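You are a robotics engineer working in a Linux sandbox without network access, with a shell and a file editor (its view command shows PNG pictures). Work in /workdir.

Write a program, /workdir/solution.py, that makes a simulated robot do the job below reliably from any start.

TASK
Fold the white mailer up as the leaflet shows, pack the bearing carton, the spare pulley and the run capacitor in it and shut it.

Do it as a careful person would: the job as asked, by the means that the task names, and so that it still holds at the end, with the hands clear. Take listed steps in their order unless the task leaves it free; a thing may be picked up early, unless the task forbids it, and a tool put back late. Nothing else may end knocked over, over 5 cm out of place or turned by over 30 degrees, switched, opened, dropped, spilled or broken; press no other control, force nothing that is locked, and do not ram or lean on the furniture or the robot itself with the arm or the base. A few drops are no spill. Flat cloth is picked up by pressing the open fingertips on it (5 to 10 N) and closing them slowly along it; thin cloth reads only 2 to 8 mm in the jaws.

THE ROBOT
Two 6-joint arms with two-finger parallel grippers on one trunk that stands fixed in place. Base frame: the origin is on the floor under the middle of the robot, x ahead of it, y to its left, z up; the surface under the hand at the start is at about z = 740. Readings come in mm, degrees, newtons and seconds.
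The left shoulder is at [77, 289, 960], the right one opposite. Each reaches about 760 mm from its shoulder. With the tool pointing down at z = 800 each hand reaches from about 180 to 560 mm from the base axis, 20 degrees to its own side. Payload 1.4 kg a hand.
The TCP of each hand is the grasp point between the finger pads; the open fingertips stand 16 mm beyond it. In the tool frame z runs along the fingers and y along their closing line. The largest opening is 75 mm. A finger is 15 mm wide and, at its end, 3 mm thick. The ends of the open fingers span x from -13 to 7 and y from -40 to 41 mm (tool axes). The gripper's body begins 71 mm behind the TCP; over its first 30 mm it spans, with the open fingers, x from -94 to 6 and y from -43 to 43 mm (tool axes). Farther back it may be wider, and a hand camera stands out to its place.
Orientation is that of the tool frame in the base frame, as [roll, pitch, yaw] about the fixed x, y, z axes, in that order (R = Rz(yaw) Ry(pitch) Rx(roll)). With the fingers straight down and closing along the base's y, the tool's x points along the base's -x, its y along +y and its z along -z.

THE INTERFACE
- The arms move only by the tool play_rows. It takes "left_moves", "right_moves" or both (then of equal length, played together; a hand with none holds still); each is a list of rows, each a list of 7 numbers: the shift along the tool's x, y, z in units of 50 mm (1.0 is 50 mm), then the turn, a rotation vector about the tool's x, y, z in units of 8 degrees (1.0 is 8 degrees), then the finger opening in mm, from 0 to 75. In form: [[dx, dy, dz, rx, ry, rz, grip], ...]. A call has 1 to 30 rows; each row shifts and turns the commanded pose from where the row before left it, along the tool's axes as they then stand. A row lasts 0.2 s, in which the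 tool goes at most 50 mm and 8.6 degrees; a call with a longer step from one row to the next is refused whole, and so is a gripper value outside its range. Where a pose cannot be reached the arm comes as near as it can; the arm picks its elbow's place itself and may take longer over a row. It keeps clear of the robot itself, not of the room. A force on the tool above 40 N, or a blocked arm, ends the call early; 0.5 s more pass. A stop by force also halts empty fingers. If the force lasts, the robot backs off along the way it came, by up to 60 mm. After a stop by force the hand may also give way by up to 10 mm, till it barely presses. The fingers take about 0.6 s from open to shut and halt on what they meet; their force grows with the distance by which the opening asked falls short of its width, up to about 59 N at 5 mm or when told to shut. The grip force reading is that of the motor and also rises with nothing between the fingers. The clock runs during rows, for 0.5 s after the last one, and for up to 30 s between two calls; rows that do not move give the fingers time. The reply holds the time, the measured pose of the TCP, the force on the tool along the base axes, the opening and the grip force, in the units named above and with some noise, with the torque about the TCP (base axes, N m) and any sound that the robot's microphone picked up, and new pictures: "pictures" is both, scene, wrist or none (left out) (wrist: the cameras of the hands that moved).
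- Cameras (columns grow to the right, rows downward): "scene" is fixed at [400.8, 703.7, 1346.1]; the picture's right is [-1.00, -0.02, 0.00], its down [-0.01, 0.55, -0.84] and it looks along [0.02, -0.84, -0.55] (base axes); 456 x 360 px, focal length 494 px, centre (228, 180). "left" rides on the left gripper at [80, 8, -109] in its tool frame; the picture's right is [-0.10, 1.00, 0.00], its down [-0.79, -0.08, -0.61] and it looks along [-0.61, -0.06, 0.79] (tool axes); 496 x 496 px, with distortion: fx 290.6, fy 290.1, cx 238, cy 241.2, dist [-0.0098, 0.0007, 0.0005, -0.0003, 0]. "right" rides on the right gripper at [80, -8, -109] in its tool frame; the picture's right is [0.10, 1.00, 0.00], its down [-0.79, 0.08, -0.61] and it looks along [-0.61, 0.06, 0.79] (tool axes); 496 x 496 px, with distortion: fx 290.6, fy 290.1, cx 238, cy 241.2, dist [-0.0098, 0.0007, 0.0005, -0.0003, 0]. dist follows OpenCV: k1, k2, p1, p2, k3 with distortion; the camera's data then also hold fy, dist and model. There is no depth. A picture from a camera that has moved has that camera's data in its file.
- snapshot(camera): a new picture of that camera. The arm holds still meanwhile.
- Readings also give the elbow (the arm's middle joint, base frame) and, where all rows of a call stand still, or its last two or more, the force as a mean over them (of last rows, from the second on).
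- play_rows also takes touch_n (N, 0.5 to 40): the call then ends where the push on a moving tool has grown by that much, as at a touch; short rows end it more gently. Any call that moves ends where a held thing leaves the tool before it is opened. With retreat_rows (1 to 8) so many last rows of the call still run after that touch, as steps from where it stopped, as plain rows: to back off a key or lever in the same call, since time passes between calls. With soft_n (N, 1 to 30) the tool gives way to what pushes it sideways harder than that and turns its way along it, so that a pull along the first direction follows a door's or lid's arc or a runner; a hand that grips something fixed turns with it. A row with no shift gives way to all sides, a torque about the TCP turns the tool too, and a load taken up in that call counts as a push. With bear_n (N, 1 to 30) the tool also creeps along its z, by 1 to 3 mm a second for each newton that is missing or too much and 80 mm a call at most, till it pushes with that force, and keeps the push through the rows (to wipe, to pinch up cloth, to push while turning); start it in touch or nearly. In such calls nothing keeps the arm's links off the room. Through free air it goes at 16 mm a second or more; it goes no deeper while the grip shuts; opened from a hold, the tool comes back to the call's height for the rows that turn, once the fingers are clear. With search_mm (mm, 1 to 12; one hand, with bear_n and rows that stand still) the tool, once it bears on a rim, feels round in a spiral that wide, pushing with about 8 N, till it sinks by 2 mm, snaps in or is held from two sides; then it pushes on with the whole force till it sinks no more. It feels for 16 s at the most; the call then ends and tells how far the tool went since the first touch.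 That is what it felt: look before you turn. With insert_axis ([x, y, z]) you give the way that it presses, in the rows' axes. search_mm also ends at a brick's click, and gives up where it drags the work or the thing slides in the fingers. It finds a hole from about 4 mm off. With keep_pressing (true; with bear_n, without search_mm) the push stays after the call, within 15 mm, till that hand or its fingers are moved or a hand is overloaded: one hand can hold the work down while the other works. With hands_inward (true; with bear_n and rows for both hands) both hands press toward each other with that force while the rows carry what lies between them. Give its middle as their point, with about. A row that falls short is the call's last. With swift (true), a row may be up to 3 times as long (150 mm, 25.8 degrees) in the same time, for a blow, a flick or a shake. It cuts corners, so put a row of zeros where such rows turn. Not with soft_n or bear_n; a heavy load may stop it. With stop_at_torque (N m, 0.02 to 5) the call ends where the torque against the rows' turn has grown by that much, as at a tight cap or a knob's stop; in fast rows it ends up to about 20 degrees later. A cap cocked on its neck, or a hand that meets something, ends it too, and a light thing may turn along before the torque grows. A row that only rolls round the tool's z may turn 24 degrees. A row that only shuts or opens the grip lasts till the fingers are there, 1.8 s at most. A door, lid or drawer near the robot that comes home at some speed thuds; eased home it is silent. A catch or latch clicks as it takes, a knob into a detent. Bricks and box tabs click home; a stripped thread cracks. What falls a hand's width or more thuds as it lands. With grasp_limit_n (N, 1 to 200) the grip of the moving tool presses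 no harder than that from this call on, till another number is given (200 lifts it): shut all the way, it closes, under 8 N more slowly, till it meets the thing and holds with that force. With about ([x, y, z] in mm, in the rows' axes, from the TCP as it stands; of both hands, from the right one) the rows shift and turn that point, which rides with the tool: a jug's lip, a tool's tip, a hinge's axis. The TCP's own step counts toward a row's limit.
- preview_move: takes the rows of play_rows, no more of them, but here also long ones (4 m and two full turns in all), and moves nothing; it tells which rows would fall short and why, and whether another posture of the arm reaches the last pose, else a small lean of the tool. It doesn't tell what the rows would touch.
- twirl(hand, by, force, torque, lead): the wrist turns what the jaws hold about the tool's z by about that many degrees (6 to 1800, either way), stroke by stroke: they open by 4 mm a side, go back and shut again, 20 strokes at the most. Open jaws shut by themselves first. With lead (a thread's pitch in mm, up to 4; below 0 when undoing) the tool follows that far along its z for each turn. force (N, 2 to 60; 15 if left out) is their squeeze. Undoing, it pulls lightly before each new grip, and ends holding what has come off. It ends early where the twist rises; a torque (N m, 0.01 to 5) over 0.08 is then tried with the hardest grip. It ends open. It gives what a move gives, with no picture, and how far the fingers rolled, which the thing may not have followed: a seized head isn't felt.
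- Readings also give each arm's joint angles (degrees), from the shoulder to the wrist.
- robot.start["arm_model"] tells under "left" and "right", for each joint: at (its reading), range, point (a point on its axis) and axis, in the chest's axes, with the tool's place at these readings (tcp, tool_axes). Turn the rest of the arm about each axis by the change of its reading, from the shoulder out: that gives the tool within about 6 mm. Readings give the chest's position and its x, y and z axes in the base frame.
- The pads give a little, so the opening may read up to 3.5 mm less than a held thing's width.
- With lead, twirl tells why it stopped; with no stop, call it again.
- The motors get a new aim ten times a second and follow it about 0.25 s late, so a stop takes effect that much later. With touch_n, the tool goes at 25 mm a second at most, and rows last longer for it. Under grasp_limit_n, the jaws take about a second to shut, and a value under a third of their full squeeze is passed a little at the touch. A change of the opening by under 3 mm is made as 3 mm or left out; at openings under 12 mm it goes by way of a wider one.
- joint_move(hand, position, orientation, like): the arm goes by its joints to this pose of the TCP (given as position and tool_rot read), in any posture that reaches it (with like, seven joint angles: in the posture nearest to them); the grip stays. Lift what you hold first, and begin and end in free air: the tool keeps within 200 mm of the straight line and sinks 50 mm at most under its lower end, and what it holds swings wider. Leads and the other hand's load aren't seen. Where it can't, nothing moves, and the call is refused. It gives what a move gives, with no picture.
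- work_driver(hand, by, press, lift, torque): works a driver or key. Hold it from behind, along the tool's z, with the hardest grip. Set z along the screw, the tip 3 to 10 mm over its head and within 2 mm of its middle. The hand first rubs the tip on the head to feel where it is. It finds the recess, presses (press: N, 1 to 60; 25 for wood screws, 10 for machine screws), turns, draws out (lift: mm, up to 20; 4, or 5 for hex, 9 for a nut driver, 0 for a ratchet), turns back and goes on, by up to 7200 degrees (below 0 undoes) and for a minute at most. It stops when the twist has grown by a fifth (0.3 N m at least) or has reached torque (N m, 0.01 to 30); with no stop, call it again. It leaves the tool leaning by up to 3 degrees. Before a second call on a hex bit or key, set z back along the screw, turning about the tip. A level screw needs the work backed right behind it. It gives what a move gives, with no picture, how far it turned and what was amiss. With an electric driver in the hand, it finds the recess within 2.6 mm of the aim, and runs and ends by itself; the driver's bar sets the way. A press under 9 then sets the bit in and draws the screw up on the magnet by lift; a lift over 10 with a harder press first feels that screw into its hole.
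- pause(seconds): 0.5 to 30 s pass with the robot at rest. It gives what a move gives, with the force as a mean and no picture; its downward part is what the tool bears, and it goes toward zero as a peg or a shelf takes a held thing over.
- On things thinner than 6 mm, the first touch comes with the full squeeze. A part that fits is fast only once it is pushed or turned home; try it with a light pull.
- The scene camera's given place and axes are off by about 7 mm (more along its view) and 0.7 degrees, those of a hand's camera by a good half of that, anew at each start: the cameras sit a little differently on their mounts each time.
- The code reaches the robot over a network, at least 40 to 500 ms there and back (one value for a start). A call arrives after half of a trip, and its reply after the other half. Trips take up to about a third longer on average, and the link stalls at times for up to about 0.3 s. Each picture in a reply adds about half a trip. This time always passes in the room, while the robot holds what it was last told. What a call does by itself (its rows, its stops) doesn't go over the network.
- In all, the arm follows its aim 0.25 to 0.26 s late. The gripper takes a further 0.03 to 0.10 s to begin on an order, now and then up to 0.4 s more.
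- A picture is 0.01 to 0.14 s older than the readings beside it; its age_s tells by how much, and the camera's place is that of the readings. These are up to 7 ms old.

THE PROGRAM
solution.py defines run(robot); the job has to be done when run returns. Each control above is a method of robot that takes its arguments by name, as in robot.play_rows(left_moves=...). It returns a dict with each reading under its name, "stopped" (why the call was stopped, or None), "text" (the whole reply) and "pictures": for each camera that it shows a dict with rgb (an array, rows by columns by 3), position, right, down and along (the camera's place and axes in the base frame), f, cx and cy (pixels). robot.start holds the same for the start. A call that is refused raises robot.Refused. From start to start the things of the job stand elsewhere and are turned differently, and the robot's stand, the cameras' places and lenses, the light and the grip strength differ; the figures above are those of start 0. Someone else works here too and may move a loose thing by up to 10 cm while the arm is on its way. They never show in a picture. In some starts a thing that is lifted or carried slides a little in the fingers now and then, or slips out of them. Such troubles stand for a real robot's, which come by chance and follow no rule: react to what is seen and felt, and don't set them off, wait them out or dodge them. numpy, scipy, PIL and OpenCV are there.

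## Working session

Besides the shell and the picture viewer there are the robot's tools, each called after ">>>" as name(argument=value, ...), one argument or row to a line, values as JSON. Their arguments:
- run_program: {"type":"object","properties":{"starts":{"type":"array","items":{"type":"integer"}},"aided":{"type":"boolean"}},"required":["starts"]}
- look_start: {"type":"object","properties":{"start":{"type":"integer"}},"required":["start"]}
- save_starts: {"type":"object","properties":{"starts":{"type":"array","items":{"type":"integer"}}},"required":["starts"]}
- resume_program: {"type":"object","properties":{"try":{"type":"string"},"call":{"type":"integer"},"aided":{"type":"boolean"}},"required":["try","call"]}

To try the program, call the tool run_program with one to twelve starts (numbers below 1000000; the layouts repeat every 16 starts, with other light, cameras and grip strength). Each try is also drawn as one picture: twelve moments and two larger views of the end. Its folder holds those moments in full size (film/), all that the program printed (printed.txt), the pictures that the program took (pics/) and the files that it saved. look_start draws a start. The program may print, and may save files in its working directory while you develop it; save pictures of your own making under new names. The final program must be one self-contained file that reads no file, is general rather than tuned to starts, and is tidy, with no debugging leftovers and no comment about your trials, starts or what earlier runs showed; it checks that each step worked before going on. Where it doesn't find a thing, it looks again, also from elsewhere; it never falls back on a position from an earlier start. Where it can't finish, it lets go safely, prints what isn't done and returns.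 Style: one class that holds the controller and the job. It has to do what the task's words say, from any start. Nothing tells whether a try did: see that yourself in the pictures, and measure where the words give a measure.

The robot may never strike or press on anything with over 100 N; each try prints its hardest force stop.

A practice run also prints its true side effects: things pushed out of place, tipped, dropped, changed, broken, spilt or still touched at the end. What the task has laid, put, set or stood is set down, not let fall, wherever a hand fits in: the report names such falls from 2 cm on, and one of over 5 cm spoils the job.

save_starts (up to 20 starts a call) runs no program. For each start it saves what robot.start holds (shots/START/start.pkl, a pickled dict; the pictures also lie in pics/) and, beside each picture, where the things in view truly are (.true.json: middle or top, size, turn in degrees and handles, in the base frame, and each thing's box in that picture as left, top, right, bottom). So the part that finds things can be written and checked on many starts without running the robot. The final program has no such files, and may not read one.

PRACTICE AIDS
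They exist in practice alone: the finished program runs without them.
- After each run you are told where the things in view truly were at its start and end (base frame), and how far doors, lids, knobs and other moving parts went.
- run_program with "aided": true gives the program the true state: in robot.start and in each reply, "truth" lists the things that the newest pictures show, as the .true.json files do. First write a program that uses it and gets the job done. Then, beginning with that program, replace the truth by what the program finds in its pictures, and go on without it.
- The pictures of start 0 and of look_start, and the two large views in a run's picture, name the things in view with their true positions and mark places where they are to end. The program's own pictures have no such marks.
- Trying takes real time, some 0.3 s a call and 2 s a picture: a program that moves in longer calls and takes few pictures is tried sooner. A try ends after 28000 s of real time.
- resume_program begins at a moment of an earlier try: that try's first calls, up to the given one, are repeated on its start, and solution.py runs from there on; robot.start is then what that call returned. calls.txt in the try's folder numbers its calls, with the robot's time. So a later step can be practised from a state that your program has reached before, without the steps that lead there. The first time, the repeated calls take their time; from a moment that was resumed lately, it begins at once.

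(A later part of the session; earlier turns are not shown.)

>>> run_program(
  starts=[64,65,66,67,68,69,72,74,75,76,78,79],
  aided=true,
)

```text
start 64: the program ran to its end; ended at 1740 s after 707 calls; force stops 1, the hardest at 40 N; side effects: none; picture: runs/072_start64/film.png
truly, at the start (base frame, mm): white mailer middle [374.0, -138.0, 741.0], turned -129.0 degrees; bearing carton middle [509.0, 118.0, 749.0], turned 107.0 degrees; white mailer inside top [377.0, -140.0, 743.0], turned -129.0 degrees; spare pulley middle [564.0, -58.0, 749.0], turned -30.0 degrees; run capacitor middle [620.0, 89.0, 750.0], turned -49.0 degrees; white mailer right back ear middle [371.0, -284.0, 741.0], turned to 0.0 degrees (shut 90.0, open 0.0); white mailer right outer wall middle [296.0, -235.0, 741.0], turned to -0.0 degrees (shut 90.0, open 0.0); white mailer back wall middle [445.0, -195.0, 741.0], turned to -0.0 degrees (shut 90.0, open 0.0); white mailer right wall top middle [274.0, -262.0, 741.0], turned to 0.0 degrees (shut 90.0, open 0.0); white mailer left front ear middle [378.0, 9.0, 741.0], turned to -0.0 degrees (shut 90.0, open 0.0); white mailer right lid wing middle [448.0, -333.0, 741.0], turned to 0.0 degrees (shut 90.0, open 0.0); white mailer right inner wall middle [252.0, -289.0, 741.0], turned to 0.0 degrees (shut 90.0, open 0.0); white mailer lid middle [514.0, -250.0, 741.0], turned to -0.0 degrees (shut 90.0, open 0.0); white mailer front wall middle [304.0, -81.0, 741.0], turned to 0.0 degrees (shut 90.0, open 0.0); white mailer left wall top middle [475.0, -13.0, 741.0], turned to 0.0 degrees (shut 90.0, open 0.0); white mailer left outer wall middle [453.0, -40.0, 741.0], turned to -0.0 degrees (shut 90.0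, open 0.0)
truly, at the end (base frame, mm): white mailer right wall top middle [352.0, -231.0, 804.0], turned to 92.1 degrees (shut 90.0, open 0.0); white mailer right outer wall middle [352.0, -235.0, 773.0], turned to 89.6 degrees (shut 90.0, open 0.0); white mailer right lid wing middle [355.0, -222.0, 779.0], turned to 93.9 degrees (shut 90.0, open 0.0); white mailer right inner wall middle [353.0, -228.0, 773.0], turned to 87.2 degrees (shut 90.0, open 0.0); white mailer lid middle [371.0, -143.0, 802.0], turned to 91.0 degrees (shut 90.0, open 0.0); white mailer left wall top middle [389.0, -55.0, 805.0], turned to 89.6 degrees (shut 90.0, open 0.0); white mailer front wall middle [312.0, -131.0, 773.0], turned to 89.2 degrees (shut 90.0, open 0.0); white mailer tuck flap middle [315.0, -132.0, 772.0], turned to 88.6 degrees (shut 90.0, open 0.0); white mailer left outer wall middle [390.0, -52.0, 773.0], turned to 89.6 degrees (shut 90.0, open 0.0); white mailer left lid wing middle [388.0, -63.0, 779.0], turned to 89.1 degrees (shut 90.0, open 0.0); white mailer left inner wall middle [388.0, -59.0, 774.0], turned to 89.7 degrees (shut 90.0, open 0.0); white mailer back wall middle [428.0, -155.0, 773.0], turned to 91.2 degrees (shut 90.0, open 0.0); leaflet middle [583.0, -464.0, 883.0], turned -134.0 degrees
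truly, parts that move: white mailer right back ear turns from 90 (shut) to 0 (open) degrees: 0 at the start, 0 to 159.4 on the way, 89.5 at the end; white mailer right outer wall turns from 90 (shut) to 0 (open) degrees: -0 at the start, -0 to 90.4 on the way, 89.6 at the end; white mailer back wall turns from 90 (shut) to 0 (open) degrees: -0 at the start, -0.1 to 92.1 on the way, 91.2 at the end; white mailer right wall top turns from 90 (shut) to 0 (open) degrees: 0 at the start, -0.1 to 99.7 on the way, 92.1 at the end; white mailer left front ear turns from 90 (shut) to 0 (open) degrees: -0 at the start, -27.3 to 149 on the way, 89.5 at the end; white mailer right lid wing turns from 90 (shut) to 0 (open) degrees: 0 at the start, 0 to 172 on the way, 93.9 at the end; white mailer right inner wall turns from 90 (shut) to 0 (open) degrees: 0 at the start, -0.1 to 109.8 on the way, 87.2 at the end; white mailer lid turns from 90 (shut) to 0 (open) degrees: -0 at the start, -0.5 to 91.1 on the way, 91 at the end

start 65: the program ran to its end; ended at 1918 s after 666 calls; force stops 1, the hardest at 40 N; side effects: none; picture: runs/072_start65/film.png
truly, at the start (base frame, mm): white mailer middle [318.0, -241.0, 741.0], turned -138.0 degrees; bearing carton middle [566.0, 23.0, 749.0], turned -176.0 degrees; white mailer inside top [321.0, -244.0, 743.0], turned -138.0 degrees; spare pulley middle [551.0, -172.0, 749.0], turned -57.0 degrees; run capacitor middle [691.0, -114.0, 750.0], turned -2.0 degrees; white mailer back wall middle [378.0, -309.0, 741.0], turned to -0.0 degrees (shut 90.0, open 0.0); white mailer front wall middle [258.0, -174.0, 741.0], turned to 0.0 degrees (shut 90.0, open 0.0); white mailer right outer wall middle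 [225.0, -324.0, 741.0], turned to -0.0 degrees (shut 90.0, open 0.0); white mailer left outer wall middle [411.0, -158.0, 741.0], turned to -0.0 degrees (shut 90.0, open 0.0); white mailer right back ear middle [291.0, -385.0, 741.0], turned to 0.0 degrees (shut 90.0, open 0.0); white mailer right front ear middle [172.0, -252.0, 741.0], turned to -0.0 degrees (shut 90.0, open 0.0); white mailer right wall top middle [199.0, -347.0, 741.0], turned to 0.0 degrees (shut 90.0, open 0.0); white mailer left back ear middle [464.0, -230.0, 741.0], turned to 0.0 degrees (shut 90.0, open 0.0); white mailer left front ear middle [345.0, -97.0, 741.0], turned to -0.0 degrees (shut 90.0, open 0.0); white mailer left wall top middle [437.0, -134.0, 741.0], turned to 0.0 degrees (shut 90.0, open 0.0); white mailer lid middle [438.0, -375.0, 741.0], turned to -0.0 degrees (shut 90.0, open 0.0)
truly, at the end (base frame, mm): white mailer right wall top middle [377.0, -231.0, 804.0], turned to 92.6 degrees (shut 90.0, open 0.0); white mailer left wall top middle [399.0, -52.0, 804.0], turned to 90.8 degrees (shut 90.0, open 0.0); white mailer right outer wall middle [377.0, -235.0, 773.0], turned to 89.6 degrees (shut 90.0, open 0.0); white mailer right lid wing middle [378.0, -223.0, 779.0], turned to 90.4 degrees (shut 90.0, open 0.0); white mailer right inner wall middle [377.0, -228.0, 773.0], turned to 86.8 degrees (shut 90.0, open 0.0); white mailer left outer wall middle [400.0, -49.0, 773.0], turned to 89.6 degrees (shut 90.0, open 0.0); white mailer left lid wing middle [399.0, -62.0, 779.0], turned to 93.8 degrees (shut 90.0, open 0.0); white mailer left inner wall middle [399.0, -56.0, 773.0], turned to 88.6 degrees (shut 90.0, open 0.0); white mailer lid middle [388.0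, -142.0, 803.0], turned to 90.8 degrees (shut 90.0, open 0.0); white mailer front wall middle [329.0, -135.0, 773.0], turned to 89.2 degrees (shut 90.0, open 0.0); white mailer tuck flap middle [332.0, -135.0, 772.0], turned to 88.9 degrees (shut 90.0, open 0.0); white mailer back wall middle [446.0, -149.0, 773.0], turned to 91.2 degrees (shut 90.0, open 0.0); leaflet middle [580.0, -540.0, 883.0], turned -137.0 degrees
truly, parts that move: white mailer back wall turns from 90 (shut) to 0 (open) degrees: -0 at the start, -0.2 to 91.2 on the way, 91.2 at the end; white mailer front wall turns from 90 (shut) to 0 (open) degrees: 0 at the start, 0 to 149.1 on the way, 89.2 at the end; white mailer right outer wall turns from 90 (shut) to 0 (open) degrees: -0 at the start, -0 to 90.4 on the way, 89.6 at the end; white mailer left outer wall turns from 90 (shut) to 0 (open) degrees: -0 at the start, -0 to 91.8 on the way, 89.6 at the end; white mailer right back ear turns from 90 (shut) to 0 (open) degrees: 0 at the start, 0 to 158.4 on the way, 89.5 at the end; white mailer right front ear turns from 90 (shut) to 0 (open) degrees: -0 at the start, -26.7 to 153.6 on the way, 89.5 at the end; white mailer right wall top turns from 90 (shut) to 0 (open) degrees: 0 at the start, -0.1 to 99.1 on the way, 92.6 at the end; white mailer left back ear turns from 90 (shut) to 0 (open) degrees: 0 at the start, 0 to 156.7 on the way, 89.5 at the end

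start 66: the program ran to its end; ended at 1943 s after 694 calls; force stops 4, the hardest at 40 N; side effects: none; picture: runs/072_start66/film.png
truly, at the start (base frame, mm): white mailer middle [319.0, -343.0, 741.0], turned -118.0 degrees; bearing carton middle [552.0, -261.0, 749.0], turned 9.0 degrees; white mailer inside top [323.0, -345.0, 743.0], turned -118.0 degrees; spare pulley middle [681.0, -288.0, 749.0], turned -32.0 degrees; run capacitor middle [576.0, 7.0, 750.0], turned -114.0 degrees; white mailer right outer wall middle [261.0, -453.0, 741.0], turned to -0.0 degrees (shut 90.0, open 0.0); white mailer front wall middle [240.0, -301.0, 741.0], turned to 0.0 degrees (shut 90.0, open 0.0); white mailer left front ear middle [295.0, -199.0, 741.0], turned to -0.0 degrees (shut 90.0, open 0.0); white mailer back wall middle [400.0, -385.0, 741.0], turned to -0.0 degrees (shut 90.0, open 0.0); white mailer right front ear middle [186.0, -404.0, 741.0], turned to -0.0 degrees (shut 90.0, open 0.0); white mailer right wall top middle [245.0, -484.0, 741.0], turned to 0.0 degrees (shut 90.0, open 0.0); white mailer right back ear middle [344.0, -487.0, 741.0], turned to 0.0 degrees (shut 90.0, open 0.0); white mailer left inner wall middle [410.0, -171.0, 741.0], turned to 0.0 degrees (shut 90.0, open 0.0); white mailer right inner wall middle [229.0, -514.0, 741.0], turned to 0.0 degrees (shut 90.0, open 0.0); white mailer left wall top middle [394.0, -202.0, 741.0], turned to 0.0 degrees (shut 90.0, open 0.0); white mailer left outer wall middle [378.0, -232.0, 741.0], turned to -0.0 degrees (shut 90.0, open 0.0)
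truly, at the end (base frame, mm): white mailer right wall top middle [355.0, -259.0, 804.0], turned to 92.2 degrees (shut 90.0, open 0.0); white mailer left wall top middle [385.0, -81.0, 804.0], turned to 90.5 degrees (shut 90.0, open 0.0); white mailer right outer wall middle [355.0, -262.0, 773.0], turned to 89.6 degrees (shut 90.0, open 0.0); white mailer right lid wing middle [358.0, -248.0, 779.0], turned to 97.3 degrees (shut 90.0, open 0.0); white mailer right inner wall middle [356.0, -255.0, 773.0], turned to 87.1 degrees (shut 90.0, open 0.0); white mailer left outer wall middle [385.0, -78.0, 773.0], turned to 89.6 degrees (shut 90.0, open 0.0); white mailer left lid wing middle [384.0, -90.0, 779.0], turned to 90.6 degrees (shut 90.0, open 0.0); white mailer left inner wall middle [384.0, -85.0, 773.0], turned to 88.8 degrees (shut 90.0, open 0.0); white mailer lid middle [370.0, -170.0, 802.0], turned to 91.1 degrees (shut 90.0, open 0.0); white mailer front wall middle [312.0, -160.0, 773.0], turned to 89.2 degrees (shut 90.0, open 0.0); white mailer tuck flap middle [315.0, -161.0, 772.0], turned to 88.5 degrees (shut 90.0, open 0.0); white mailer back wall middle [428.0, -180.0, 773.0], turned to 91.2 degrees (shut 90.0, open 0.0); leaflet middle [582.0, -612.0, 883.0], turned -137.0 degrees
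truly, parts that move: white mailer right outer wall turns from 90 (shut) to 0 (open) degrees: -0 at the start, -0 to 90.4 on the way, 89.6 at the end; white mailer front wall turns from 90 (shut) to 0 (open) degrees: 0 at the start, 0 to 149 on the way, 89.2 at the end; white mailer left front ear turns from 90 (shut) to 0 (open) degrees: -0 at the start, -27 to 147.7 on the way, 89.5 at the end; white mailer back wall turns from 90 (shut) to 0 (open) degrees: -0 at the start, -0.1 to 91.2 on the way, 91.2 at the end; white mailer right front ear turns from 90 (shut) to 0 (open) degrees: -0 at the start, -27 to 165.4 on the way, 89.5 at the end; white mailer right wall top turns from 90 (shut) to 0 (open) degrees: 0 at the start, -0.1 to 98.7 on the way, 92.2 at the end; white mailer right back ear turns from 90 (shut) to 0 (open) degrees: 0 at the start, 0 to 155.9 on the way, 89.5 at the end; white mailer left inner wall turns from 90 (shut) to 0 (open) degrees: 0 at the start, -0.1 to 111.8 on the way, 88.8 at the end

start 67: the program ran to its end; ended at 1435 s after 552 calls; force stops 2, the hardest at 40 N; side effects: none; picture: runs/072_start67/film.png
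truly, at the start (base frame, mm): white mailer middle [400.0, -198.0, 741.0], turned -119.0 degrees; bearing carton middle [587.0, 159.0, 749.0], turned -116.0 degrees; white mailer inside top [403.0, -200.0, 743.0], turned -119.0 degrees; spare pulley middle [696.0, -112.0, 749.0], turned -81.0 degrees; run capacitor middle [488.0, 90.0, 750.0], turned 167.0 degrees; white mailer right outer wall middle [339.0, -307.0, 741.0], turned to -0.0 degrees (shut 90.0, open 0.0); white mailer right front ear middle [265.0, -256.0, 741.0], turned to -0.0 degrees (shut 90.0, open 0.0); white mailer right wall top middle [322.0, -338.0, 741.0], turned to 0.0 degrees (shut 90.0, open 0.0); white mailer front wall middle [321.0, -154.0, 741.0], turned to 0.0 degrees (shut 90.0, open 0.0); white mailer right back ear middle [421.0, -343.0, 741.0], turned to 0.0 degrees (shut 90.0, open 0.0); white mailer back wall middle [479.0, -242.0, 741.0], turned to -0.0 degrees (shut 90.0, open 0.0); white mailer right inner wall middle [305.0, -368.0, 741.0], turned to 0.0 degrees (shut 90.0, open 0.0); white mailer left outer wall middle [460.0, -89.0, 741.0], turned to -0.0 degrees (shut 90.0, open 0.0); white mailer left front ear middle [378.0, -53.0, 741.0], turned to -0.0 degrees (shut 90.0, open 0.0); white mailer right lid wing middle [506.0, -378.0, 741.0], turned to 0.0 degrees (shut 90.0, open 0.0); white mailer lid middle [556.0, -285.0, 741.0], turned to -0.0 degrees (shut 90.0, open 0.0)
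truly, at the end (base frame, mm): white mailer right wall top middle [370.0, -255.0, 804.0], turned to 92.5 degrees (shut 90.0, open 0.0); white mailer right lid wing middle [371.0, -245.0, 779.0], turned to 94.2 degrees (shut 90.0, open 0.0); white mailer right outer wall middle [370.0, -258.0, 773.0], turned to 89.6 degrees (shut 90.0, open 0.0); white mailer right inner wall middle [370.0, -251.0, 773.0], turned to 86.9 degrees (shut 90.0, open 0.0); white mailer left wall top middle [386.0, -75.0, 805.0], turned to 90.2 degrees (shut 90.0, open 0.0); white mailer lid middle [378.0, -165.0, 802.0], turned to 91.0 degrees (shut 90.0, open 0.0); white mailer left outer wall middle [386.0, -72.0, 773.0], turned to 89.6 degrees (shut 90.0, open 0.0); white mailer front wall middle [318.0, -160.0, 773.0], turned to 89.2 degrees (shut 90.0, open 0.0); white mailer left lid wing middle [385.0, -83.0, 779.0], turned to 90.8 degrees (shut 90.0, open 0.0); white mailer tuck flap middle [321.0, -160.0, 772.0], turned to 88.6 degrees (shut 90.0, open 0.0); white mailer left inner wall middle [385.0, -79.0, 773.0], turned to 89.1 degrees (shut 90.0, open 0.0); white mailer back wall middle [436.0, -170.0, 773.0], turned to 91.2 degrees (shut 90.0, open 0.0); leaflet middle [668.0, -463.0, 883.0], turned -133.0 degrees
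truly, parts that move: white mailer right outer wall turns from 90 (shut) to 0 (open) degrees: -0 at the start, -0 to 90.4 on the way, 89.6 at the end; white mailer right front ear turns from 90 (shut) to 0 (open) degrees: -0 at the start, -26.3 to 160 on the way, 89.5 at the end; white mailer right wall top turns from 90 (shut) to 0 (open) degrees: 0 at the start, -0.1 to 99.2 on the way, 92.5 at the end; white mailer front wall turns from 90 (shut) to 0 (open) degrees: 0 at the start, 0 to 148.7 on the way, 89.2 at the end; white mailer right back ear turns from 90 (shut) to 0 (open) degrees: 0 at the start, 0 to 160.1 on the way, 89.5 at the end; white mailer back wall turns from 90 (shut) to 0 (open) degrees: -0 at the start, -0.2 to 91.2 on the way, 91.2 at the end; white mailer right inner wall turns from 90 (shut) to 0 (open) degrees: 0 at the start, -0.1 to 109.3 on the way, 86.9 at the end; white mailer left outer wall turns from 90 (shut) to 0 (open) degrees: -0 at the start, -0.3 to 90.9 on the way, 89.6 at the end

start 68: the program ran to its end; ended at 1685 s after 640 calls; force stops 0; side effects: none; picture: runs/072_start68/film.png
truly, at the start (base frame, mm): white mailer middle [317.0, 68.0, 741.0], turned -61.0 degrees; bearing carton middle [414.0, 365.0, 749.0], turned -73.0 degrees; white mailer inside top [320.0, 70.0, 743.0], turned -61.0 degrees; spare pulley middle [397.0, 460.0, 749.0], turned -124.0 degrees; run capacitor middle [531.0, 350.0, 750.0], turned 167.0 degrees; white mailer front wall middle [238.0, 23.0, 741.0], turned to 0.0 degrees (shut 90.0, open 0.0); white mailer right front ear middle [296.0, -77.0, 741.0], turned to -0.0 degrees (shut 90.0, open 0.0); white mailer left front ear middle [182.0, 125.0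, 741.0], turned to -0.0 degrees (shut 90.0, open 0.0); white mailer right outer wall middle [378.0, -41.0, 741.0], turned to -0.0 degrees (shut 90.0, open 0.0); white mailer left outer wall middle [255.0, 176.0, 741.0], turned to -0.0 degrees (shut 90.0, open 0.0); white mailer back wall middle [396.0, 112.0, 741.0], turned to -0.0 degrees (shut 90.0, open 0.0); white mailer right wall top middle [395.0, -72.0, 741.0], turned to 0.0 degrees (shut 90.0, open 0.0); white mailer left wall top middle [238.0, 207.0, 741.0], turned to 0.0 degrees (shut 90.0, open 0.0); white mailer right back ear middle [452.0, 10.0, 741.0], turned to 0.0 degrees (shut 90.0, open 0.0); white mailer left back ear middle [337.0, 213.0, 741.0], turned to 0.0 degrees (shut 90.0, open 0.0); white mailer left lid wing middle [422.0, 248.0, 741.0], turned to 0.0 degrees (shut 90.0, open 0.0)
truly, at the end (base frame, mm): white mailer left wall top middle [366.0, 228.0, 804.0], turned to 92.9 degrees (shut 90.0, open 0.0); white mailer left outer wall middle [366.0, 231.0, 773.0], turned to 89.6 degrees (shut 90.0, open 0.0); white mailer left lid wing middle [369.0, 219.0, 779.0], turned to 91.6 degrees (shut 90.0, open 0.0); white mailer left inner wall middle [367.0, 224.0, 773.0], turned to 86.5 degrees (shut 90.0, open 0.0); white mailer right wall top middle [399.0, 51.0, 805.0], turned to 89.0 degrees (shut 90.0, open 0.0); white mailer right outer wall middle [400.0, 47.0, 773.0], turned to 89.6 degrees (shut 90.0, open 0.0); white mailer right lid wing middle [398.0, 59.0, 779.0], turned to 90.2 degrees (shut 90.0, open 0.0); white mailer right inner wall middle [398.0, 54.0, 774.0], turned to 90.3 degrees (shut 90.0, open 0.0); white mailer lid middle [383.0, 139.0, 802.0], turned to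 91.1 degrees (shut 90.0, open 0.0); white mailer front wall middle [324.0, 129.0, 773.0], turned to 89.2 degrees (shut 90.0, open 0.0); white mailer tuck flap middle [327.0, 129.0, 772.0], turned to 88.5 degrees (shut 90.0, open 0.0); white mailer back wall middle [440.0, 150.0, 773.0], turned to 91.2 degrees (shut 90.0, open 0.0); leaflet middle [685.0, 57.0, 883.0], turned -90.0 degrees
truly, parts that move: white mailer front wall turns from 90 (shut) to 0 (open) degrees: 0 at the start, 0 to 147.8 on the way, 89.2 at the end; white mailer right front ear turns from 90 (shut) to 0 (open) degrees: -0 at the start, -23.5 to 148.7 on the way, 89.5 at the end; white mailer left front ear turns from 90 (shut) to 0 (open) degrees: -0 at the start, -23.5 to 162 on the way, 89.5 at the end; white mailer right outer wall turns from 90 (shut) to 0 (open) degrees: -0 at the start, -1.2 to 90.8 on the way, 89.6 at the end; white mailer left outer wall turns from 90 (shut) to 0 (open) degrees: -0 at the start, -0 to 90.4 on the way, 89.6 at the end; white mailer back wall turns from 90 (shut) to 0 (open) degrees: -0 at the start, -0.2 to 91.2 on the way, 91.2 at the end; white mailer right wall top turns from 90 (shut) to 0 (open) degrees: 0 at the start, 0 to 93.9 on the way, 89 at the end; white mailer left wall top turns from 90 (shut) to 0 (open) degrees: 0 at the start, -0.1 to 98.9 on the way, 92.9 at the end

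start 69: the program ran to its end; ended at 1484 s after 543 calls; force stops 1, the hardest at 40 N; side effects: none; picture: runs/072_start69/film.png
truly, at the start (base frame, mm): white mailer middle [303.0, -107.0, 741.0], turned -128.0 degrees; bearing carton middle [563.0, -85.0, 749.0], turned -12.0 degrees; white mailer inside top [306.0, -110.0, 743.0], turned -128.0 degrees; spare pulley middle [594.0, -166.0, 749.0], turned 42.0 degrees; run capacitor middle [573.0, 46.0, 750.0], turned 93.0 degrees; white mailer left front ear middle [303.0, 39.0, 741.0], turned to -0.0 degrees (shut 90.0, open 0.0); white mailer right back ear middle [302.0, -254.0, 741.0], turned to 0.0 degrees (shut 90.0, open 0.0); white mailer back wall middle [374.0, -163.0, 741.0], turned to -0.0 degrees (shut 90.0, open 0.0); white mailer right lid wing middle [380.0, -301.0, 741.0], turned to 0.0 degrees (shut 90.0, open 0.0); white mailer lid middle [444.0, -217.0, 741.0], turned to -0.0 degrees (shut 90.0, open 0.0); white mailer left wall top middle [401.0, 19.0, 741.0], turned to 0.0 degrees (shut 90.0, open 0.0); white mailer left inner wall middle [422.0, 46.0, 741.0], turned to 0.0 degrees (shut 90.0, open 0.0); white mailer left outer wall middle [379.0, -8.0, 741.0], turned to -0.0 degrees (shut 90.0, open 0.0); white mailer right outer wall middle [226.0, -206.0, 741.0], turned to -0.0 degrees (shut 90.0, open 0.0); white mailer tuck flap middle [512.0, -269.0, 741.0], turned to -0.0 degrees (shut 90.0, open 0.0); white mailer front wall middle [231.0, -52.0, 741.0], turned to 0.0 degrees (shut 90.0, open 0.0)
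truly, at the end (base frame, mm): white mailer right wall top middle [362.0, -237.0, 804.0], turned to 93.4 degrees (shut 90.0, open 0.0); white mailer right outer wall middle [361.0, -241.0, 773.0], turned to 89.6 degrees (shut 90.0, open 0.0); white mailer right lid wing middle [365.0, -228.0, 779.0], turned to 93.1 degrees (shut 90.0, open 0.0); white mailer right inner wall middle [363.0, -234.0, 773.0], turned to 86.0 degrees (shut 90.0, open 0.0); white mailer left wall top middle [405.0, -62.0, 804.0], turned to 90.5 degrees (shut 90.0, open 0.0); white mailer lid middle [384.0, -150.0, 802.0], turned to 91.1 degrees (shut 90.0, open 0.0); white mailer left outer wall middle [406.0, -59.0, 773.0], turned to 89.6 degrees (shut 90.0, open 0.0); white mailer left lid wing middle [403.0, -71.0, 779.0], turned to 92.3 degrees (shut 90.0, open 0.0); white mailer left inner wall middle [404.0, -66.0, 773.0], turned to 88.9 degrees (shut 90.0, open 0.0); white mailer front wall middle [326.0, -136.0, 773.0], turned to 89.2 degrees (shut 90.0, open 0.0); white mailer tuck flap middle [329.0, -136.0, 772.0], turned to 88.5 degrees (shut 90.0, open 0.0); leaflet middle [514.0, -518.0, 883.0], turned -141.0 degrees; white mailer back wall middle [440.0, -164.0, 773.0], turned to 91.2 degrees (shut 90.0, open 0.0)
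truly, parts that move: white mailer left front ear turns from 90 (shut) to 0 (open) degrees: -0 at the start, -24.1 to 149.4 on the way, 89.5 at the end; white mailer right back ear turns from 90 (shut) to 0 (open) degrees: 0 at the start, 0 to 161.3 on the way, 89.5 at the end; white mailer back wall turns from 90 (shut) to 0 (open) degrees: -0 at the start, -0.1 to 91.2 on the way, 91.2 at the end; white mailer right lid wing turns from 90 (shut) to 0 (open) degrees: 0 at the start, 0 to 172 on the way, 93.1 at the end; white mailer lid turns from 90 (shut) to 0 (open) degrees: -0 at the start, -0.9 to 91.1 on the way, 91.1 at the end; white mailer left wall top turns from 90 (shut) to 0 (open) degrees: 0 at the start, 0 to 94.1 on the way, 90.5 at the end; white mailer left inner wall turns from 90 (shut) to 0 (open) degrees: 0 at the start, 0 to 110.1 on the way, 88.9 at the end; white mailer left outer wall turns from 90 (shut) to 0 (open) degrees: -0 at the start, -0.3 to 91.4 on the way, 89.6 at the end

start 72: the program ran to its end; ended at 1478 s after 570 calls; force stops 0; side effects: none; picture: runs/072_start72/film.png
truly, at the start (base frame, mm): white mailer middle [431.0, -81.0, 741.0], turned -56.0 degrees; bearing carton middle [383.0, 264.0, 749.0], turned 86.0 degrees; white mailer inside top [434.0, -78.0, 743.0], turned -56.0 degrees; spare pulley middle [598.0, 196.0, 749.0], turned -67.0 degrees; run capacitor middle [282.0, 175.0, 750.0], turned -97.0 degrees; white mailer left inner wall middle [323.0, 81.0, 741.0], turned to 0.0 degrees (shut 90.0, open 0.0); white mailer left wall top middle [342.0, 52.0, 741.0], turned to 0.0 degrees (shut 90.0, open 0.0); white mailer left back ear middle [440.0, 66.0, 741.0], turned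 to 0.0 degrees (shut 90.0, open 0.0); white mailer left front ear middle [292.0, -34.0, 741.0], turned to -0.0 degrees (shut 90.0, open 0.0); white mailer left outer wall middle [361.0, 23.0, 741.0], turned to -0.0 degrees (shut 90.0, open 0.0); white mailer front wall middle [356.0, -131.0, 741.0], turned to 0.0 degrees (shut 90.0, open 0.0); white mailer left lid wing middle [522.0, 107.0, 741.0], turned to 0.0 degrees (shut 90.0, open 0.0); white mailer right front ear middle [422.0, -227.0, 741.0], turned to -0.0 degrees (shut 90.0, open 0.0); white mailer back wall middle [506.0, -30.0, 741.0], turned to -0.0 degrees (shut 90.0, open 0.0); white mailer lid middle [580.0, 19.0, 741.0], turned to -0.0 degrees (shut 90.0, open 0.0); white mailer right outer wall middle [501.0, -184.0, 741.0], turned to -0.0 degrees (shut 90.0, open 0.0)
truly, at the end (base frame, mm): white mailer left wall top middle [375.0, 233.0, 804.0], turned to 92.9 degrees (shut 90.0, open 0.0); white mailer left outer wall middle [375.0, 236.0, 773.0], turned to 89.6 degrees (shut 90.0, open 0.0); white mailer left inner wall middle [376.0, 229.0, 773.0], turned to 86.5 degrees (shut 90.0, open 0.0); white mailer right wall top middle [405.0, 55.0, 805.0], turned to 90.1 degrees (shut 90.0, open 0.0); white mailer lid middle [390.0, 144.0, 804.0], turned to 89.7 degrees (shut 90.0, open 0.0); white mailer tuck flap middle [334.0, 135.0, 775.0], turned to 89.9 degrees (shut 90.0, open 0.0); white mailer front wall middle [331.0, 135.0, 773.0], turned to 89.1 degrees (shut 90.0, open 0.0); white mailer right lid wing middle [403.0, 64.0, 780.0], turned to 92.6 degrees (shut 90.0, open 0.0); white mailer right outer wall middle [405.0, 52.0, 773.0], turned to 89.6 degrees (shut 90.0, open 0.0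); white mailer right inner wall middle [404.0, 59.0, 773.0], turned to 89.2 degrees (shut 90.0, open 0.0); white mailer back wall middle [448.0, 154.0, 773.0], turned to 91.2 degrees (shut 90.0, open 0.0)
truly, parts that move: white mailer left inner wall turns from 90 (shut) to 0 (open) degrees: 0 at the start, 0 to 107.3 on the way, 86.5 at the end; white mailer left wall top turns from 90 (shut) to 0 (open) degrees: 0 at the start, 0 to 98.3 on the way, 92.9 at the end; white mailer left back ear turns from 90 (shut) to 0 (open) degrees: 0 at the start, 0 to 157.4 on the way, 89.4 at the end; white mailer left front ear turns from 90 (shut) to 0 (open) degrees: -0 at the start, -20.3 to 156.4 on the way, 89.5 at the end; white mailer left outer wall turns from 90 (shut) to 0 (open) degrees: -0 at the start, -0 to 90.4 on the way, 89.6 at the end; white mailer front wall turns from 90 (shut) to 0 (open) degrees: 0 at the start, 0 to 147 on the way, 89.1 at the end; white mailer left lid wing turns from 90 (shut) to 0 (open) degrees: 0 at the start, -0.4 to 172 on the way, 91.7 at the end; white mailer right front ear turns from 90 (shut) to 0 (open) degrees: -0 at the start, -20.3 to 148.5 on the way, 89.5 at the end

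start 74: the program ran to its end; ended at 1499 s after 608 calls; force stops 1, the hardest at 40 N; side effects: none; picture: runs/072_start74/film.png
truly, at the start (base frame, mm): white mailer middle [327.0, -222.0, 741.0], turned -115.0 degrees; bearing carton middle [693.0, -223.0, 749.0], turned 23.0 degrees; white mailer inside top [331.0, -223.0, 743.0], turned -115.0 degrees; spare pulley middle [613.0, 88.0, 749.0], turned -124.0 degrees; run capacitor middle [584.0, -27.0, 750.0], turned -118.0 degrees; white mailer front wall middle [245.0, -184.0, 741.0], turned to 0.0 degrees (shut 90.0, open 0.0); white mailer back wall middle [409.0, -260.0, 741.0], turned to -0.0 degrees (shut 90.0, open 0.0); white mailer right outer wall middle [274.0, -335.0, 741.0], turned to -0.0 degrees (shut 90.0, open 0.0); white mailer right front ear middle [197.0, -289.0, 741.0], turned to -0.0 degrees (shut 90.0, open 0.0); white mailer right back ear middle [359.0, -365.0, 741.0], turned to 0.0 degrees (shut 90.0, open 0.0); white mailer right wall top middle [259.0, -367.0, 741.0], turned to 0.0 degrees (shut 90.0, open 0.0); white mailer left outer wall middle [380.0, -108.0, 741.0], turned to -0.0 degrees (shut 90.0, open 0.0); white mailer left front ear middle [295.0, -79.0, 741.0], turned to -0.0 degrees (shut 90.0, open 0.0); white mailer left back ear middle [457.0, -154.0, 741.0], turned to 0.0 degrees (shut 90.0, open 0.0); white mailer right inner wall middle [245.0, -398.0, 741.0], turned to 0.0 degrees (shut 90.0, open 0.0); white mailer left wall top middle [395.0, -77.0, 741.0], turned to 0.0 degrees (shut 90.0, open 0.0)
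truly, at the end (base frame, mm): white mailer right wall top middle [370.0, -256.0, 804.0], turned to 93.1 degrees (shut 90.0, open 0.0); white mailer right outer wall middle [369.0, -259.0, 773.0], turned to 89.6 degrees (shut 90.0, open 0.0); white mailer right lid wing middle [372.0, -247.0, 779.0], turned to 93.2 degrees (shut 90.0, open 0.0); white mailer right inner wall middle [371.0, -252.0, 773.0], turned to 86.3 degrees (shut 90.0, open 0.0); white mailer left wall top middle [409.0, -80.0, 804.0], turned to 90.5 degrees (shut 90.0, open 0.0); white mailer lid middle [390.0, -168.0, 802.0], turned to 91.0 degrees (shut 90.0, open 0.0); white mailer left outer wall middle [410.0, -77.0, 773.0], turned to 89.6 degrees (shut 90.0, open 0.0); white mailer left lid wing middle [408.0, -88.0, 779.0], turned to 89.7 degrees (shut 90.0, open 0.0); white mailer front wall middle [331.0, -155.0, 773.0], turned to 89.2 degrees (shut 90.0, open 0.0); white mailer tuck flap middle [334.0, -156.0, 772.0], turned to 88.6 degrees (shut 90.0, open 0.0); white mailer left inner wall middle [408.0, -84.0, 773.0], turned to 88.8 degrees (shut 90.0, open 0.0); white mailer back wall middle [446.0, -181.0, 773.0], turned to 91.2 degrees (shut 90.0, open 0.0); leaflet middle [636.0, -481.0, 883.0], turned -137.0 degrees
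truly, parts that move: white mailer front wall turns from 90 (shut) to 0 (open) degrees: 0 at the start, 0 to 148.5 on the way, 89.2 at the end; white mailer back wall turns from 90 (shut) to 0 (open) degrees: -0 at the start, -0.7 to 92 on the way, 91.2 at the end; white mailer right outer wall turns from 90 (shut) to 0 (open) degrees: -0 at the start, -0 to 90.4 on the way, 89.6 at the end; white mailer right front ear turns from 90 (shut) to 0 (open) degrees: -0 at the start, -25.6 to 162.7 on the way, 89.5 at the end; white mailer right back ear turns from 90 (shut) to 0 (open) degrees: 0 at the start, 0 to 158.4 on the way, 89.5 at the end; white mailer right wall top turns from 90 (shut) to 0 (open) degrees: 0 at the start, -0.2 to 98.9 on the way, 93.1 at the end; white mailer left outer wall turns from 90 (shut) to 0 (open) degrees: -0 at the start, -0 to 91.1 on the way, 89.6 at the end; white mailer left front ear turns from 90 (shut) to 0 (open) degrees: -0 at the start, -25.6 to 151.9 on the way, 89.5 at the end

start 75: the program ran to its end; ended at 1705 s after 657 calls; force stops 0; side effects: none; picture: runs/072_start75/film.png
truly, at the start (base frame, mm): white mailer middle [302.0, -190.0, 741.0], turned -124.0 degrees; bearing carton middle [586.0, -14.0, 749.0], turned -154.0 degrees; white mailer inside top [305.0, -192.0, 743.0], turned -124.0 degrees; spare pulley middle [628.0, -139.0, 749.0], turned -155.0 degrees; run capacitor middle [529.0, 109.0, 750.0], turned -173.0 degrees; white mailer back wall middle [377.0, -241.0, 741.0], turned to -0.0 degrees (shut 90.0, open 0.0); white mailer right back ear middle [311.0, -336.0, 741.0], turned to 0.0 degrees (shut 90.0, open 0.0); white mailer right outer wall middle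 [232.0, -294.0, 741.0], turned to -0.0 degrees (shut 90.0, open 0.0); white mailer right wall top middle [213.0, -323.0, 741.0], turned to 0.0 degrees (shut 90.0, open 0.0); white mailer front wall middle [227.0, -140.0, 741.0], turned to 0.0 degrees (shut 90.0, open 0.0); white mailer right front ear middle [163.0, -237.0, 741.0], turned to -0.0 degrees (shut 90.0, open 0.0); white mailer lid middle [451.0, -290.0, 741.0], turned to -0.0 degrees (shut 90.0, open 0.0); white mailer right lid wing middle [392.0, -378.0, 741.0], turned to 0.0 degrees (shut 90.0, open 0.0); white mailer right inner wall middle [193.0, -351.0, 741.0], turned to 0.0 degrees (shut 90.0, open 0.0); white mailer left back ear middle [441.0, -144.0, 741.0], turned to 0.0 degrees (shut 90.0, open 0.0); white mailer left outer wall middle [372.0, -87.0, 741.0], turned to -0.0 degrees (shut 90.0, open 0.0)
truly, at the end (base frame, mm): white mailer right wall top middle [385.0, -250.0, 804.0], turned to 93.0 degrees (shut 90.0, open 0.0); white mailer right lid wing middle [387.0, -240.0, 779.0], turned to 93.6 degrees (shut 90.0, open 0.0); white mailer right outer wall middle [385.0, -253.0, 773.0], turned to 89.6 degrees (shut 90.0, open 0.0); white mailer right inner wall middle [386.0, -246.0, 773.0], turned to 86.3 degrees (shut 90.0, open 0.0); white mailer left wall top middle [399.0, -70.0, 805.0], turned to 90.4 degrees (shut 90.0, open 0.0); white mailer lid middle [393.0, -160.0, 802.0], turned to 91.1 degrees (shut 90.0, open 0.0); white mailer left outer wall middle [400.0, -67.0, 773.0], turned to 89.6 degrees (shut 90.0, open 0.0); white mailer left lid wing middle [399.0, -79.0, 779.0], turned to 91.0 degrees (shut 90.0, open 0.0); white mailer left inner wall middle [399.0,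 -74.0, 773.0], turned to 89.0 degrees (shut 90.0, open 0.0); white mailer front wall middle [333.0, -155.0, 773.0], turned to 89.2 degrees (shut 90.0, open 0.0); white mailer tuck flap middle [336.0, -155.0, 772.0], turned to 88.5 degrees (shut 90.0, open 0.0); white mailer back wall middle [450.0, -164.0, 773.0], turned to 91.2 degrees (shut 90.0, open 0.0); leaflet middle [612.0, -445.0, 883.0], turned -133.0 degrees
truly, parts that move: white mailer back wall turns from 90 (shut) to 0 (open) degrees: -0 at the start, -0.1 to 91.8 on the way, 91.2 at the end; white mailer right back ear turns from 90 (shut) to 0 (open) degrees: 0 at the start, 0 to 158.5 on the way, 89.5 at the end; white mailer right outer wall turns from 90 (shut) to 0 (open) degrees: -0 at the start, -0 to 90.4 on the way, 89.6 at the end; white mailer right wall top turns from 90 (shut) to 0 (open) degrees: 0 at the start, -0.1 to 99.7 on the way, 93 at the end; white mailer front wall turns from 90 (shut) to 0 (open) degrees: 0 at the start, 0 to 148.6 on the way, 89.2 at the end; white mailer right front ear turns from 90 (shut) to 0 (open) degrees: -0 at the start, -25.9 to 162.2 on the way, 89.5 at the end; white mailer lid turns from 90 (shut) to 0 (open) degrees: -0 at the start, -1.4 to 91.1 on the way, 91.1 at the end; white mailer right lid wing turns from 90 (shut) to 0 (open) degrees: 0 at the start, 0 to 172 on the way, 93.6 at the end

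start 76: the program ran to its end; ended at 1623 s after 615 calls; force stops 2, the hardest at 40 N; side effects: none; picture: runs/072_start76/film.png
truly, at the start (base frame, mm): white mailer middle [271.0, 70.0, 741.0], turned -61.0 degrees; bearing carton middle [360.0, 411.0, 749.0], turned 175.0 degrees; white mailer inside top [275.0, 72.0, 743.0], turned -61.0 degrees; spare pulley middle [433.0, 299.0, 749.0], turned -64.0 degrees; run capacitor middle [277.0, 454.0, 750.0], turned -36.0 degrees; white mailer front wall middle [192.0, 27.0, 741.0], turned to 0.0 degrees (shut 90.0, open 0.0); white mailer right outer wall middle [332.0, -39.0, 741.0], turned to -0.0 degrees (shut 90.0, open 0.0); white mailer right front ear middle [249.0, -74.0, 741.0], turned to -0.0 degrees (shut 90.0, open 0.0); white mailer back wall middle [351.0, 114.0, 741.0], turned to -0.0 degrees (shut 90.0, open 0.0); white mailer right wall top middle [348.0, -70.0, 741.0], turned to 0.0 degrees (shut 90.0, open 0.0); white mailer right back ear middle [405.0, 12.0, 741.0], turned to 0.0 degrees (shut 90.0, open 0.0); white mailer left outer wall middle [211.0, 180.0, 741.0], turned to -0.0 degrees (shut 90.0, open 0.0); white mailer left front ear middle [137.0, 129.0, 741.0], turned to -0.0 degrees (shut 90.0, open 0.0); white mailer right inner wall middle [365.0, -100.0, 741.0], turned to 0.0 degrees (shut 90.0, open 0.0); white mailer left back ear middle [293.0, 215.0, 741.0], turned to 0.0 degrees (shut 90.0, open 0.0); white mailer left lid wing middle [378.0, 250.0, 741.0], turned to 0.0 degrees (shut 90.0, open 0.0)
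truly, at the end (base frame, mm): white mailer middle [387.0, 136.0, 741.0], turned -84.0 degrees; bearing carton middle [401.0, 517.0, 749.0], turned -174.0 degrees; white mailer inside top [391.0, 136.0, 743.0], turned -84.0 degrees; spare pulley middle [459.0, 447.0, 749.0], turned -46.0 degrees; run capacitor middle [370.0, 106.0, 753.0], turned -83.0 degrees; white mailer left lid wing middle [436.0, 247.0, 863.0], turned to 0.7 degrees (shut 90.0, open 0.0); white mailer left wall top middle [378.0, 225.0, 804.0], turned to 93.5 degrees (shut 90.0, open 0.0); white mailer right lid wing middle [459.0, 37.0, 863.0], turned to 0.7 degrees (shut 90.0, open 0.0); white mailer tuck flap middle [450.0, 142.0, 947.0], turned to 0.0 degrees (shut 90.0, open 0.0); white mailer left outer wall middle [377.0, 229.0, 773.0], turned to 89.6 degrees (shut 90.0, open 0.0); white mailer left inner wall middle [378.0, 222.0, 773.0], turned to 85.9 degrees (shut 90.0, open 0.0); white mailer right wall top middle [397.0, 46.0, 804.0], turned to 92.1 degrees (shut 90.0, open 0.0); white mailer lid middle [448.0, 142.0, 862.0], turned to -0.6 degrees (shut 90.0, open 0.0); white mailer right outer wall middle [397.0, 43.0, 773.0], turned to 89.6 degrees (shut 90.0, open 0.0); white mailer front wall middle [329.0, 129.0, 773.0], turned to 90.1 degrees (shut 90.0, open 0.0); white mailer right inner wall middle [396.0, 50.0, 773.0], turned to 87.3 degrees (shut 90.0, open 0.0)
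truly, parts that move: white mailer front wall turns from 90 (shut) to 0 (open) degrees: 0 at the start, 0 to 148.9 on the way, 90.1 at the end; white mailer right outer wall turns from 90 (shut) to 0 (open) degrees: -0 at the start, -0.9 to 90.7 on the way, 89.6 at the end; white mailer right front ear turns from 90 (shut) to 0 (open) degrees: -0 at the start, -26.8 to 162.1 on the way, 89.5 at the end; white mailer back wall turns from 90 (shut) to 0 (open) degrees: -0 at the start, -0.7 to 89.4 on the way, 89.4 at the end; white mailer right wall top turns from 90 (shut) to 0 (open) degrees: 0 at the start, 0 to 98.1 on the way, 92.1 at the end; white mailer right back ear turns from 90 (shut) to 0 (open) degrees: 0 at the start, 0 to 158.4 on the way, 89.5 at the end; white mailer left outer wall turns from 90 (shut) to 0 (open) degrees: -0 at the start, -0 to 90.4 on the way, 89.6 at the end; white mailer left front ear turns from 90 (shut) to 0 (open) degrees: -0 at the start, -26.8 to 157.3 on the way, 89.5 at the end

start 78: the program ran to its end; ended at 1643 s after 641 calls; force stops 2, the hardest at 40 N; side effects: none; picture: runs/072_start78/film.png
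truly, at the start (base frame, mm): white mailer middle [319.0, -164.0, 741.0], turned -154.0 degrees; bearing carton middle [470.0, 22.0, 749.0], turned -8.0 degrees; white mailer inside top [320.0, -168.0, 743.0], turned -154.0 degrees; spare pulley middle [684.0, -68.0, 749.0], turned 121.0 degrees; run capacitor middle [587.0, -54.0, 750.0], turned -177.0 degrees; white mailer back wall middle [358.0, -246.0, 741.0], turned to -0.0 degrees (shut 90.0, open 0.0); white mailer lid middle [396.0, -326.0, 741.0], turned to -0.0 degrees (shut 90.0, open 0.0); white mailer right lid wing middle [302.0, -372.0, 741.0], turned to 0.0 degrees (shut 90.0, open 0.0); white mailer right back ear middle [253.0, -295.0, 741.0], turned to 0.0 degrees (shut 90.0, open 0.0); white mailer left lid wing middle [492.0, -281.0, 741.0], turned to 0.0 degrees (shut 90.0, open 0.0); white mailer tuck flap middle [433.0, -403.0, 741.0], turned to -0.0 degrees (shut 90.0, open 0.0); white mailer left back ear middle [462.0, -194.0, 741.0], turned to 0.0 degrees (shut 90.0, open 0.0); white mailer front wall middle [279.0, -83.0, 741.0], turned to 0.0 degrees (shut 90.0, open 0.0); white mailer left front ear middle [385.0, -33.0, 741.0], turned to -0.0 degrees (shut 90.0, open 0.0); white mailer right outer wall middle [206.0, -218.0, 741.0], turned to -0.0 degrees (shut 90.0, open 0.0); white mailer left outer wall middle [431.0, -110.0, 741.0], turned to -0.0 degrees (shut 90.0, open 0.0)
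truly, at the end (base frame, mm): white mailer right wall top middle [401.0, -232.0, 804.0], turned to 92.2 degrees (shut 90.0, open 0.0); white mailer right outer wall middle [400.0, -235.0, 773.0], turned to 89.6 degrees (shut 90.0, open 0.0); white mailer right lid wing middle [402.0, -221.0, 779.0], turned to 98.1 degrees (shut 90.0, open 0.0); white mailer right inner wall middle [401.0, -228.0, 773.0], turned to 87.1 degrees (shut 90.0, open 0.0); white mailer left wall top middle [423.0, -53.0, 805.0], turned to 89.7 degrees (shut 90.0, open 0.0); white mailer lid middle [412.0, -143.0, 802.0], turned to 91.1 degrees (shut 90.0, open 0.0); white mailer left outer wall middle [423.0, -50.0, 773.0], turned to 89.6 degrees (shut 90.0, open 0.0); white mailer front wall middle [353.0, -135.0, 773.0], turned to 89.2 degrees (shut 90.0, open 0.0); white mailer left lid wing middle [422.0, -62.0, 779.0], turned to 92.9 degrees (shut 90.0, open 0.0); white mailer left inner wall middle [422.0, -57.0, 774.0], turned to 89.6 degrees (shut 90.0, open 0.0); white mailer back wall middle [469.0, -150.0, 773.0], turned to 91.2 degrees (shut 90.0, open 0.0); leaflet middle [619.0, -436.0, 883.0], turned -131.0 degrees
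truly, parts that move: white mailer back wall turns from 90 (shut) to 0 (open) degrees: -0 at the start, -0.2 to 91.2 on the way, 91.2 at the end; white mailer lid turns from 90 (shut) to 0 (open) degrees: -0 at the start, -1.1 to 91.1 on the way, 91.1 at the end; white mailer right lid wing turns from 90 (shut) to 0 (open) degrees: 0 at the start, 0 to 172 on the way, 98.1 at the end; white mailer right back ear turns from 90 (shut) to 0 (open) degrees: 0 at the start, 0 to 156.8 on the way, 89.5 at the end; white mailer left lid wing turns from 90 (shut) to 0 (open) degrees: 0 at the start, 0 to 168.8 on the way, 92.9 at the end; white mailer tuck flap turns from 90 (shut) to 0 (open) degrees: -0 at the start, -19.7 to 115.6 on the way, 88.5 at the end; white mailer left back ear turns from 90 (shut) to 0 (open) degrees: 0 at the start, 0 to 158.1 on the way, 89.5 at the end; white mailer front wall turns from 90 (shut) to 0 (open) degrees: 0 at the start, 0 to 149.1 on the way, 89.2 at the end

start 79: the program ran to its end; ended at 1824 s after 628 calls; force stops 1, the hardest at 40 N; side effects: none; picture: runs/072_start79/film.png
truly, at the start (base frame, mm): white mailer middle [285.0, 84.0, 741.0], turned -73.0 degrees; bearing carton middle [498.0, 456.0, 749.0], turned 144.0 degrees; white mailer inside top [289.0, 85.0, 743.0], turned -73.0 degrees; spare pulley middle [502.0, 301.0, 749.0], turned 152.0 degrees; run capacitor middle [323.0, 439.0, 750.0], turned 28.0 degrees; white mailer front wall middle [199.0, 58.0, 741.0], turned to 0.0 degrees (shut 90.0, open 0.0); white mailer right outer wall middle [321.0, -36.0, 741.0], turned to -0.0 degrees (shut 90.0, open 0.0); white mailer right front ear middle [234.0, -53.0, 741.0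], turned to -0.0 degrees (shut 90.0, open 0.0); white mailer back wall middle [372.0, 110.0, 741.0], turned to -0.0 degrees (shut 90.0, open 0.0); white mailer right wall top middle [332.0, -69.0, 741.0], turned to 0.0 degrees (shut 90.0, open 0.0); white mailer right back ear middle [404.0, -1.0, 741.0], turned to 0.0 degrees (shut 90.0, open 0.0); white mailer right inner wall middle [341.0, -102.0, 741.0], turned to 0.0 degrees (shut 90.0, open 0.0); white mailer left inner wall middle [229.0, 270.0, 741.0], turned to 0.0 degrees (shut 90.0, open 0.0); white mailer left outer wall middle [249.0, 203.0, 741.0], turned to -0.0 degrees (shut 90.0, open 0.0); white mailer left front ear middle [166.0, 169.0, 741.0], turned to -0.0 degrees (shut 90.0, open 0.0); white mailer left wall top middle [239.0, 237.0, 741.0], turned to 0.0 degrees (shut 90.0, open 0.0)
truly, at the end (base frame, mm): white mailer middle [400.0, 142.0, 741.0], turned -79.0 degrees; white mailer left wall top middle [383.0, 230.0, 804.0], turned to 93.1 degrees (shut 90.0, open 0.0); white mailer left outer wall middle [382.0, 234.0, 773.0], turned to 89.6 degrees (shut 90.0, open 0.0); white mailer left lid wing middle [385.0, 222.0, 779.0], turned to 92.4 degrees (shut 90.0, open 0.0); white mailer left inner wall middle [383.0, 227.0, 773.0], turned to 86.3 degrees (shut 90.0, open 0.0); white mailer right wall top middle [418.0, 54.0, 804.0], turned to 90.7 degrees (shut 90.0, open 0.0); white mailer lid middle [400.0, 142.0, 803.0], turned to 90.6 degrees (shut 90.0, open 0.0); white mailer right outer wall middle [418.0, 50.0, 773.0], turned to 89.6 degrees (shut 90.0, open 0.0); white mailer right lid wing middle [416.0, 63.0, 779.0], turned to 92.7 degrees (shut 90.0, open 0.0); white mailer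 right inner wall middle [417.0, 57.0, 773.0], turned to 88.7 degrees (shut 90.0, open 0.0); white mailer tuck flap middle [345.0, 131.0, 773.0], turned to 89.1 degrees (shut 90.0, open 0.0); white mailer front wall middle [342.0, 130.0, 773.0], turned to 89.2 degrees (shut 90.0, open 0.0); white mailer back wall middle [457.0, 153.0, 773.0], turned to 91.2 degrees (shut 90.0, open 0.0); leaflet middle [698.0, 104.0, 883.0], turned -89.0 degrees
truly, parts that move: white mailer front wall turns from 90 (shut) to 0 (open) degrees: 0 at the start, 0 to 147.8 on the way, 89.2 at the end; white mailer right outer wall turns from 90 (shut) to 0 (open) degrees: -0 at the start, -0.1 to 90.5 on the way, 89.6 at the end; white mailer right front ear turns from 90 (shut) to 0 (open) degrees: -0 at the start, -23.5 to 149.1 on the way, 89.5 at the end; white mailer back wall turns from 90 (shut) to 0 (open) degrees: -0 at the start, -0.2 to 91.2 on the way, 91.2 at the end; white mailer right wall top turns from 90 (shut) to 0 (open) degrees: 0 at the start, -0.1 to 94.9 on the way, 90.7 at the end; white mailer right back ear turns from 90 (shut) to 0 (open) degrees: 0 at the start, 0 to 156.7 on the way, 89.5 at the end; white mailer right inner wall turns from 90 (shut) to 0 (open) degrees: 0 at the start, -0.1 to 108.6 on the way, 88.7 at the end; white mailer left inner wall turns from 90 (shut) to 0 (open) degrees: 0 at the start, 0 to 105 on the way, 86.3 at the end
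```

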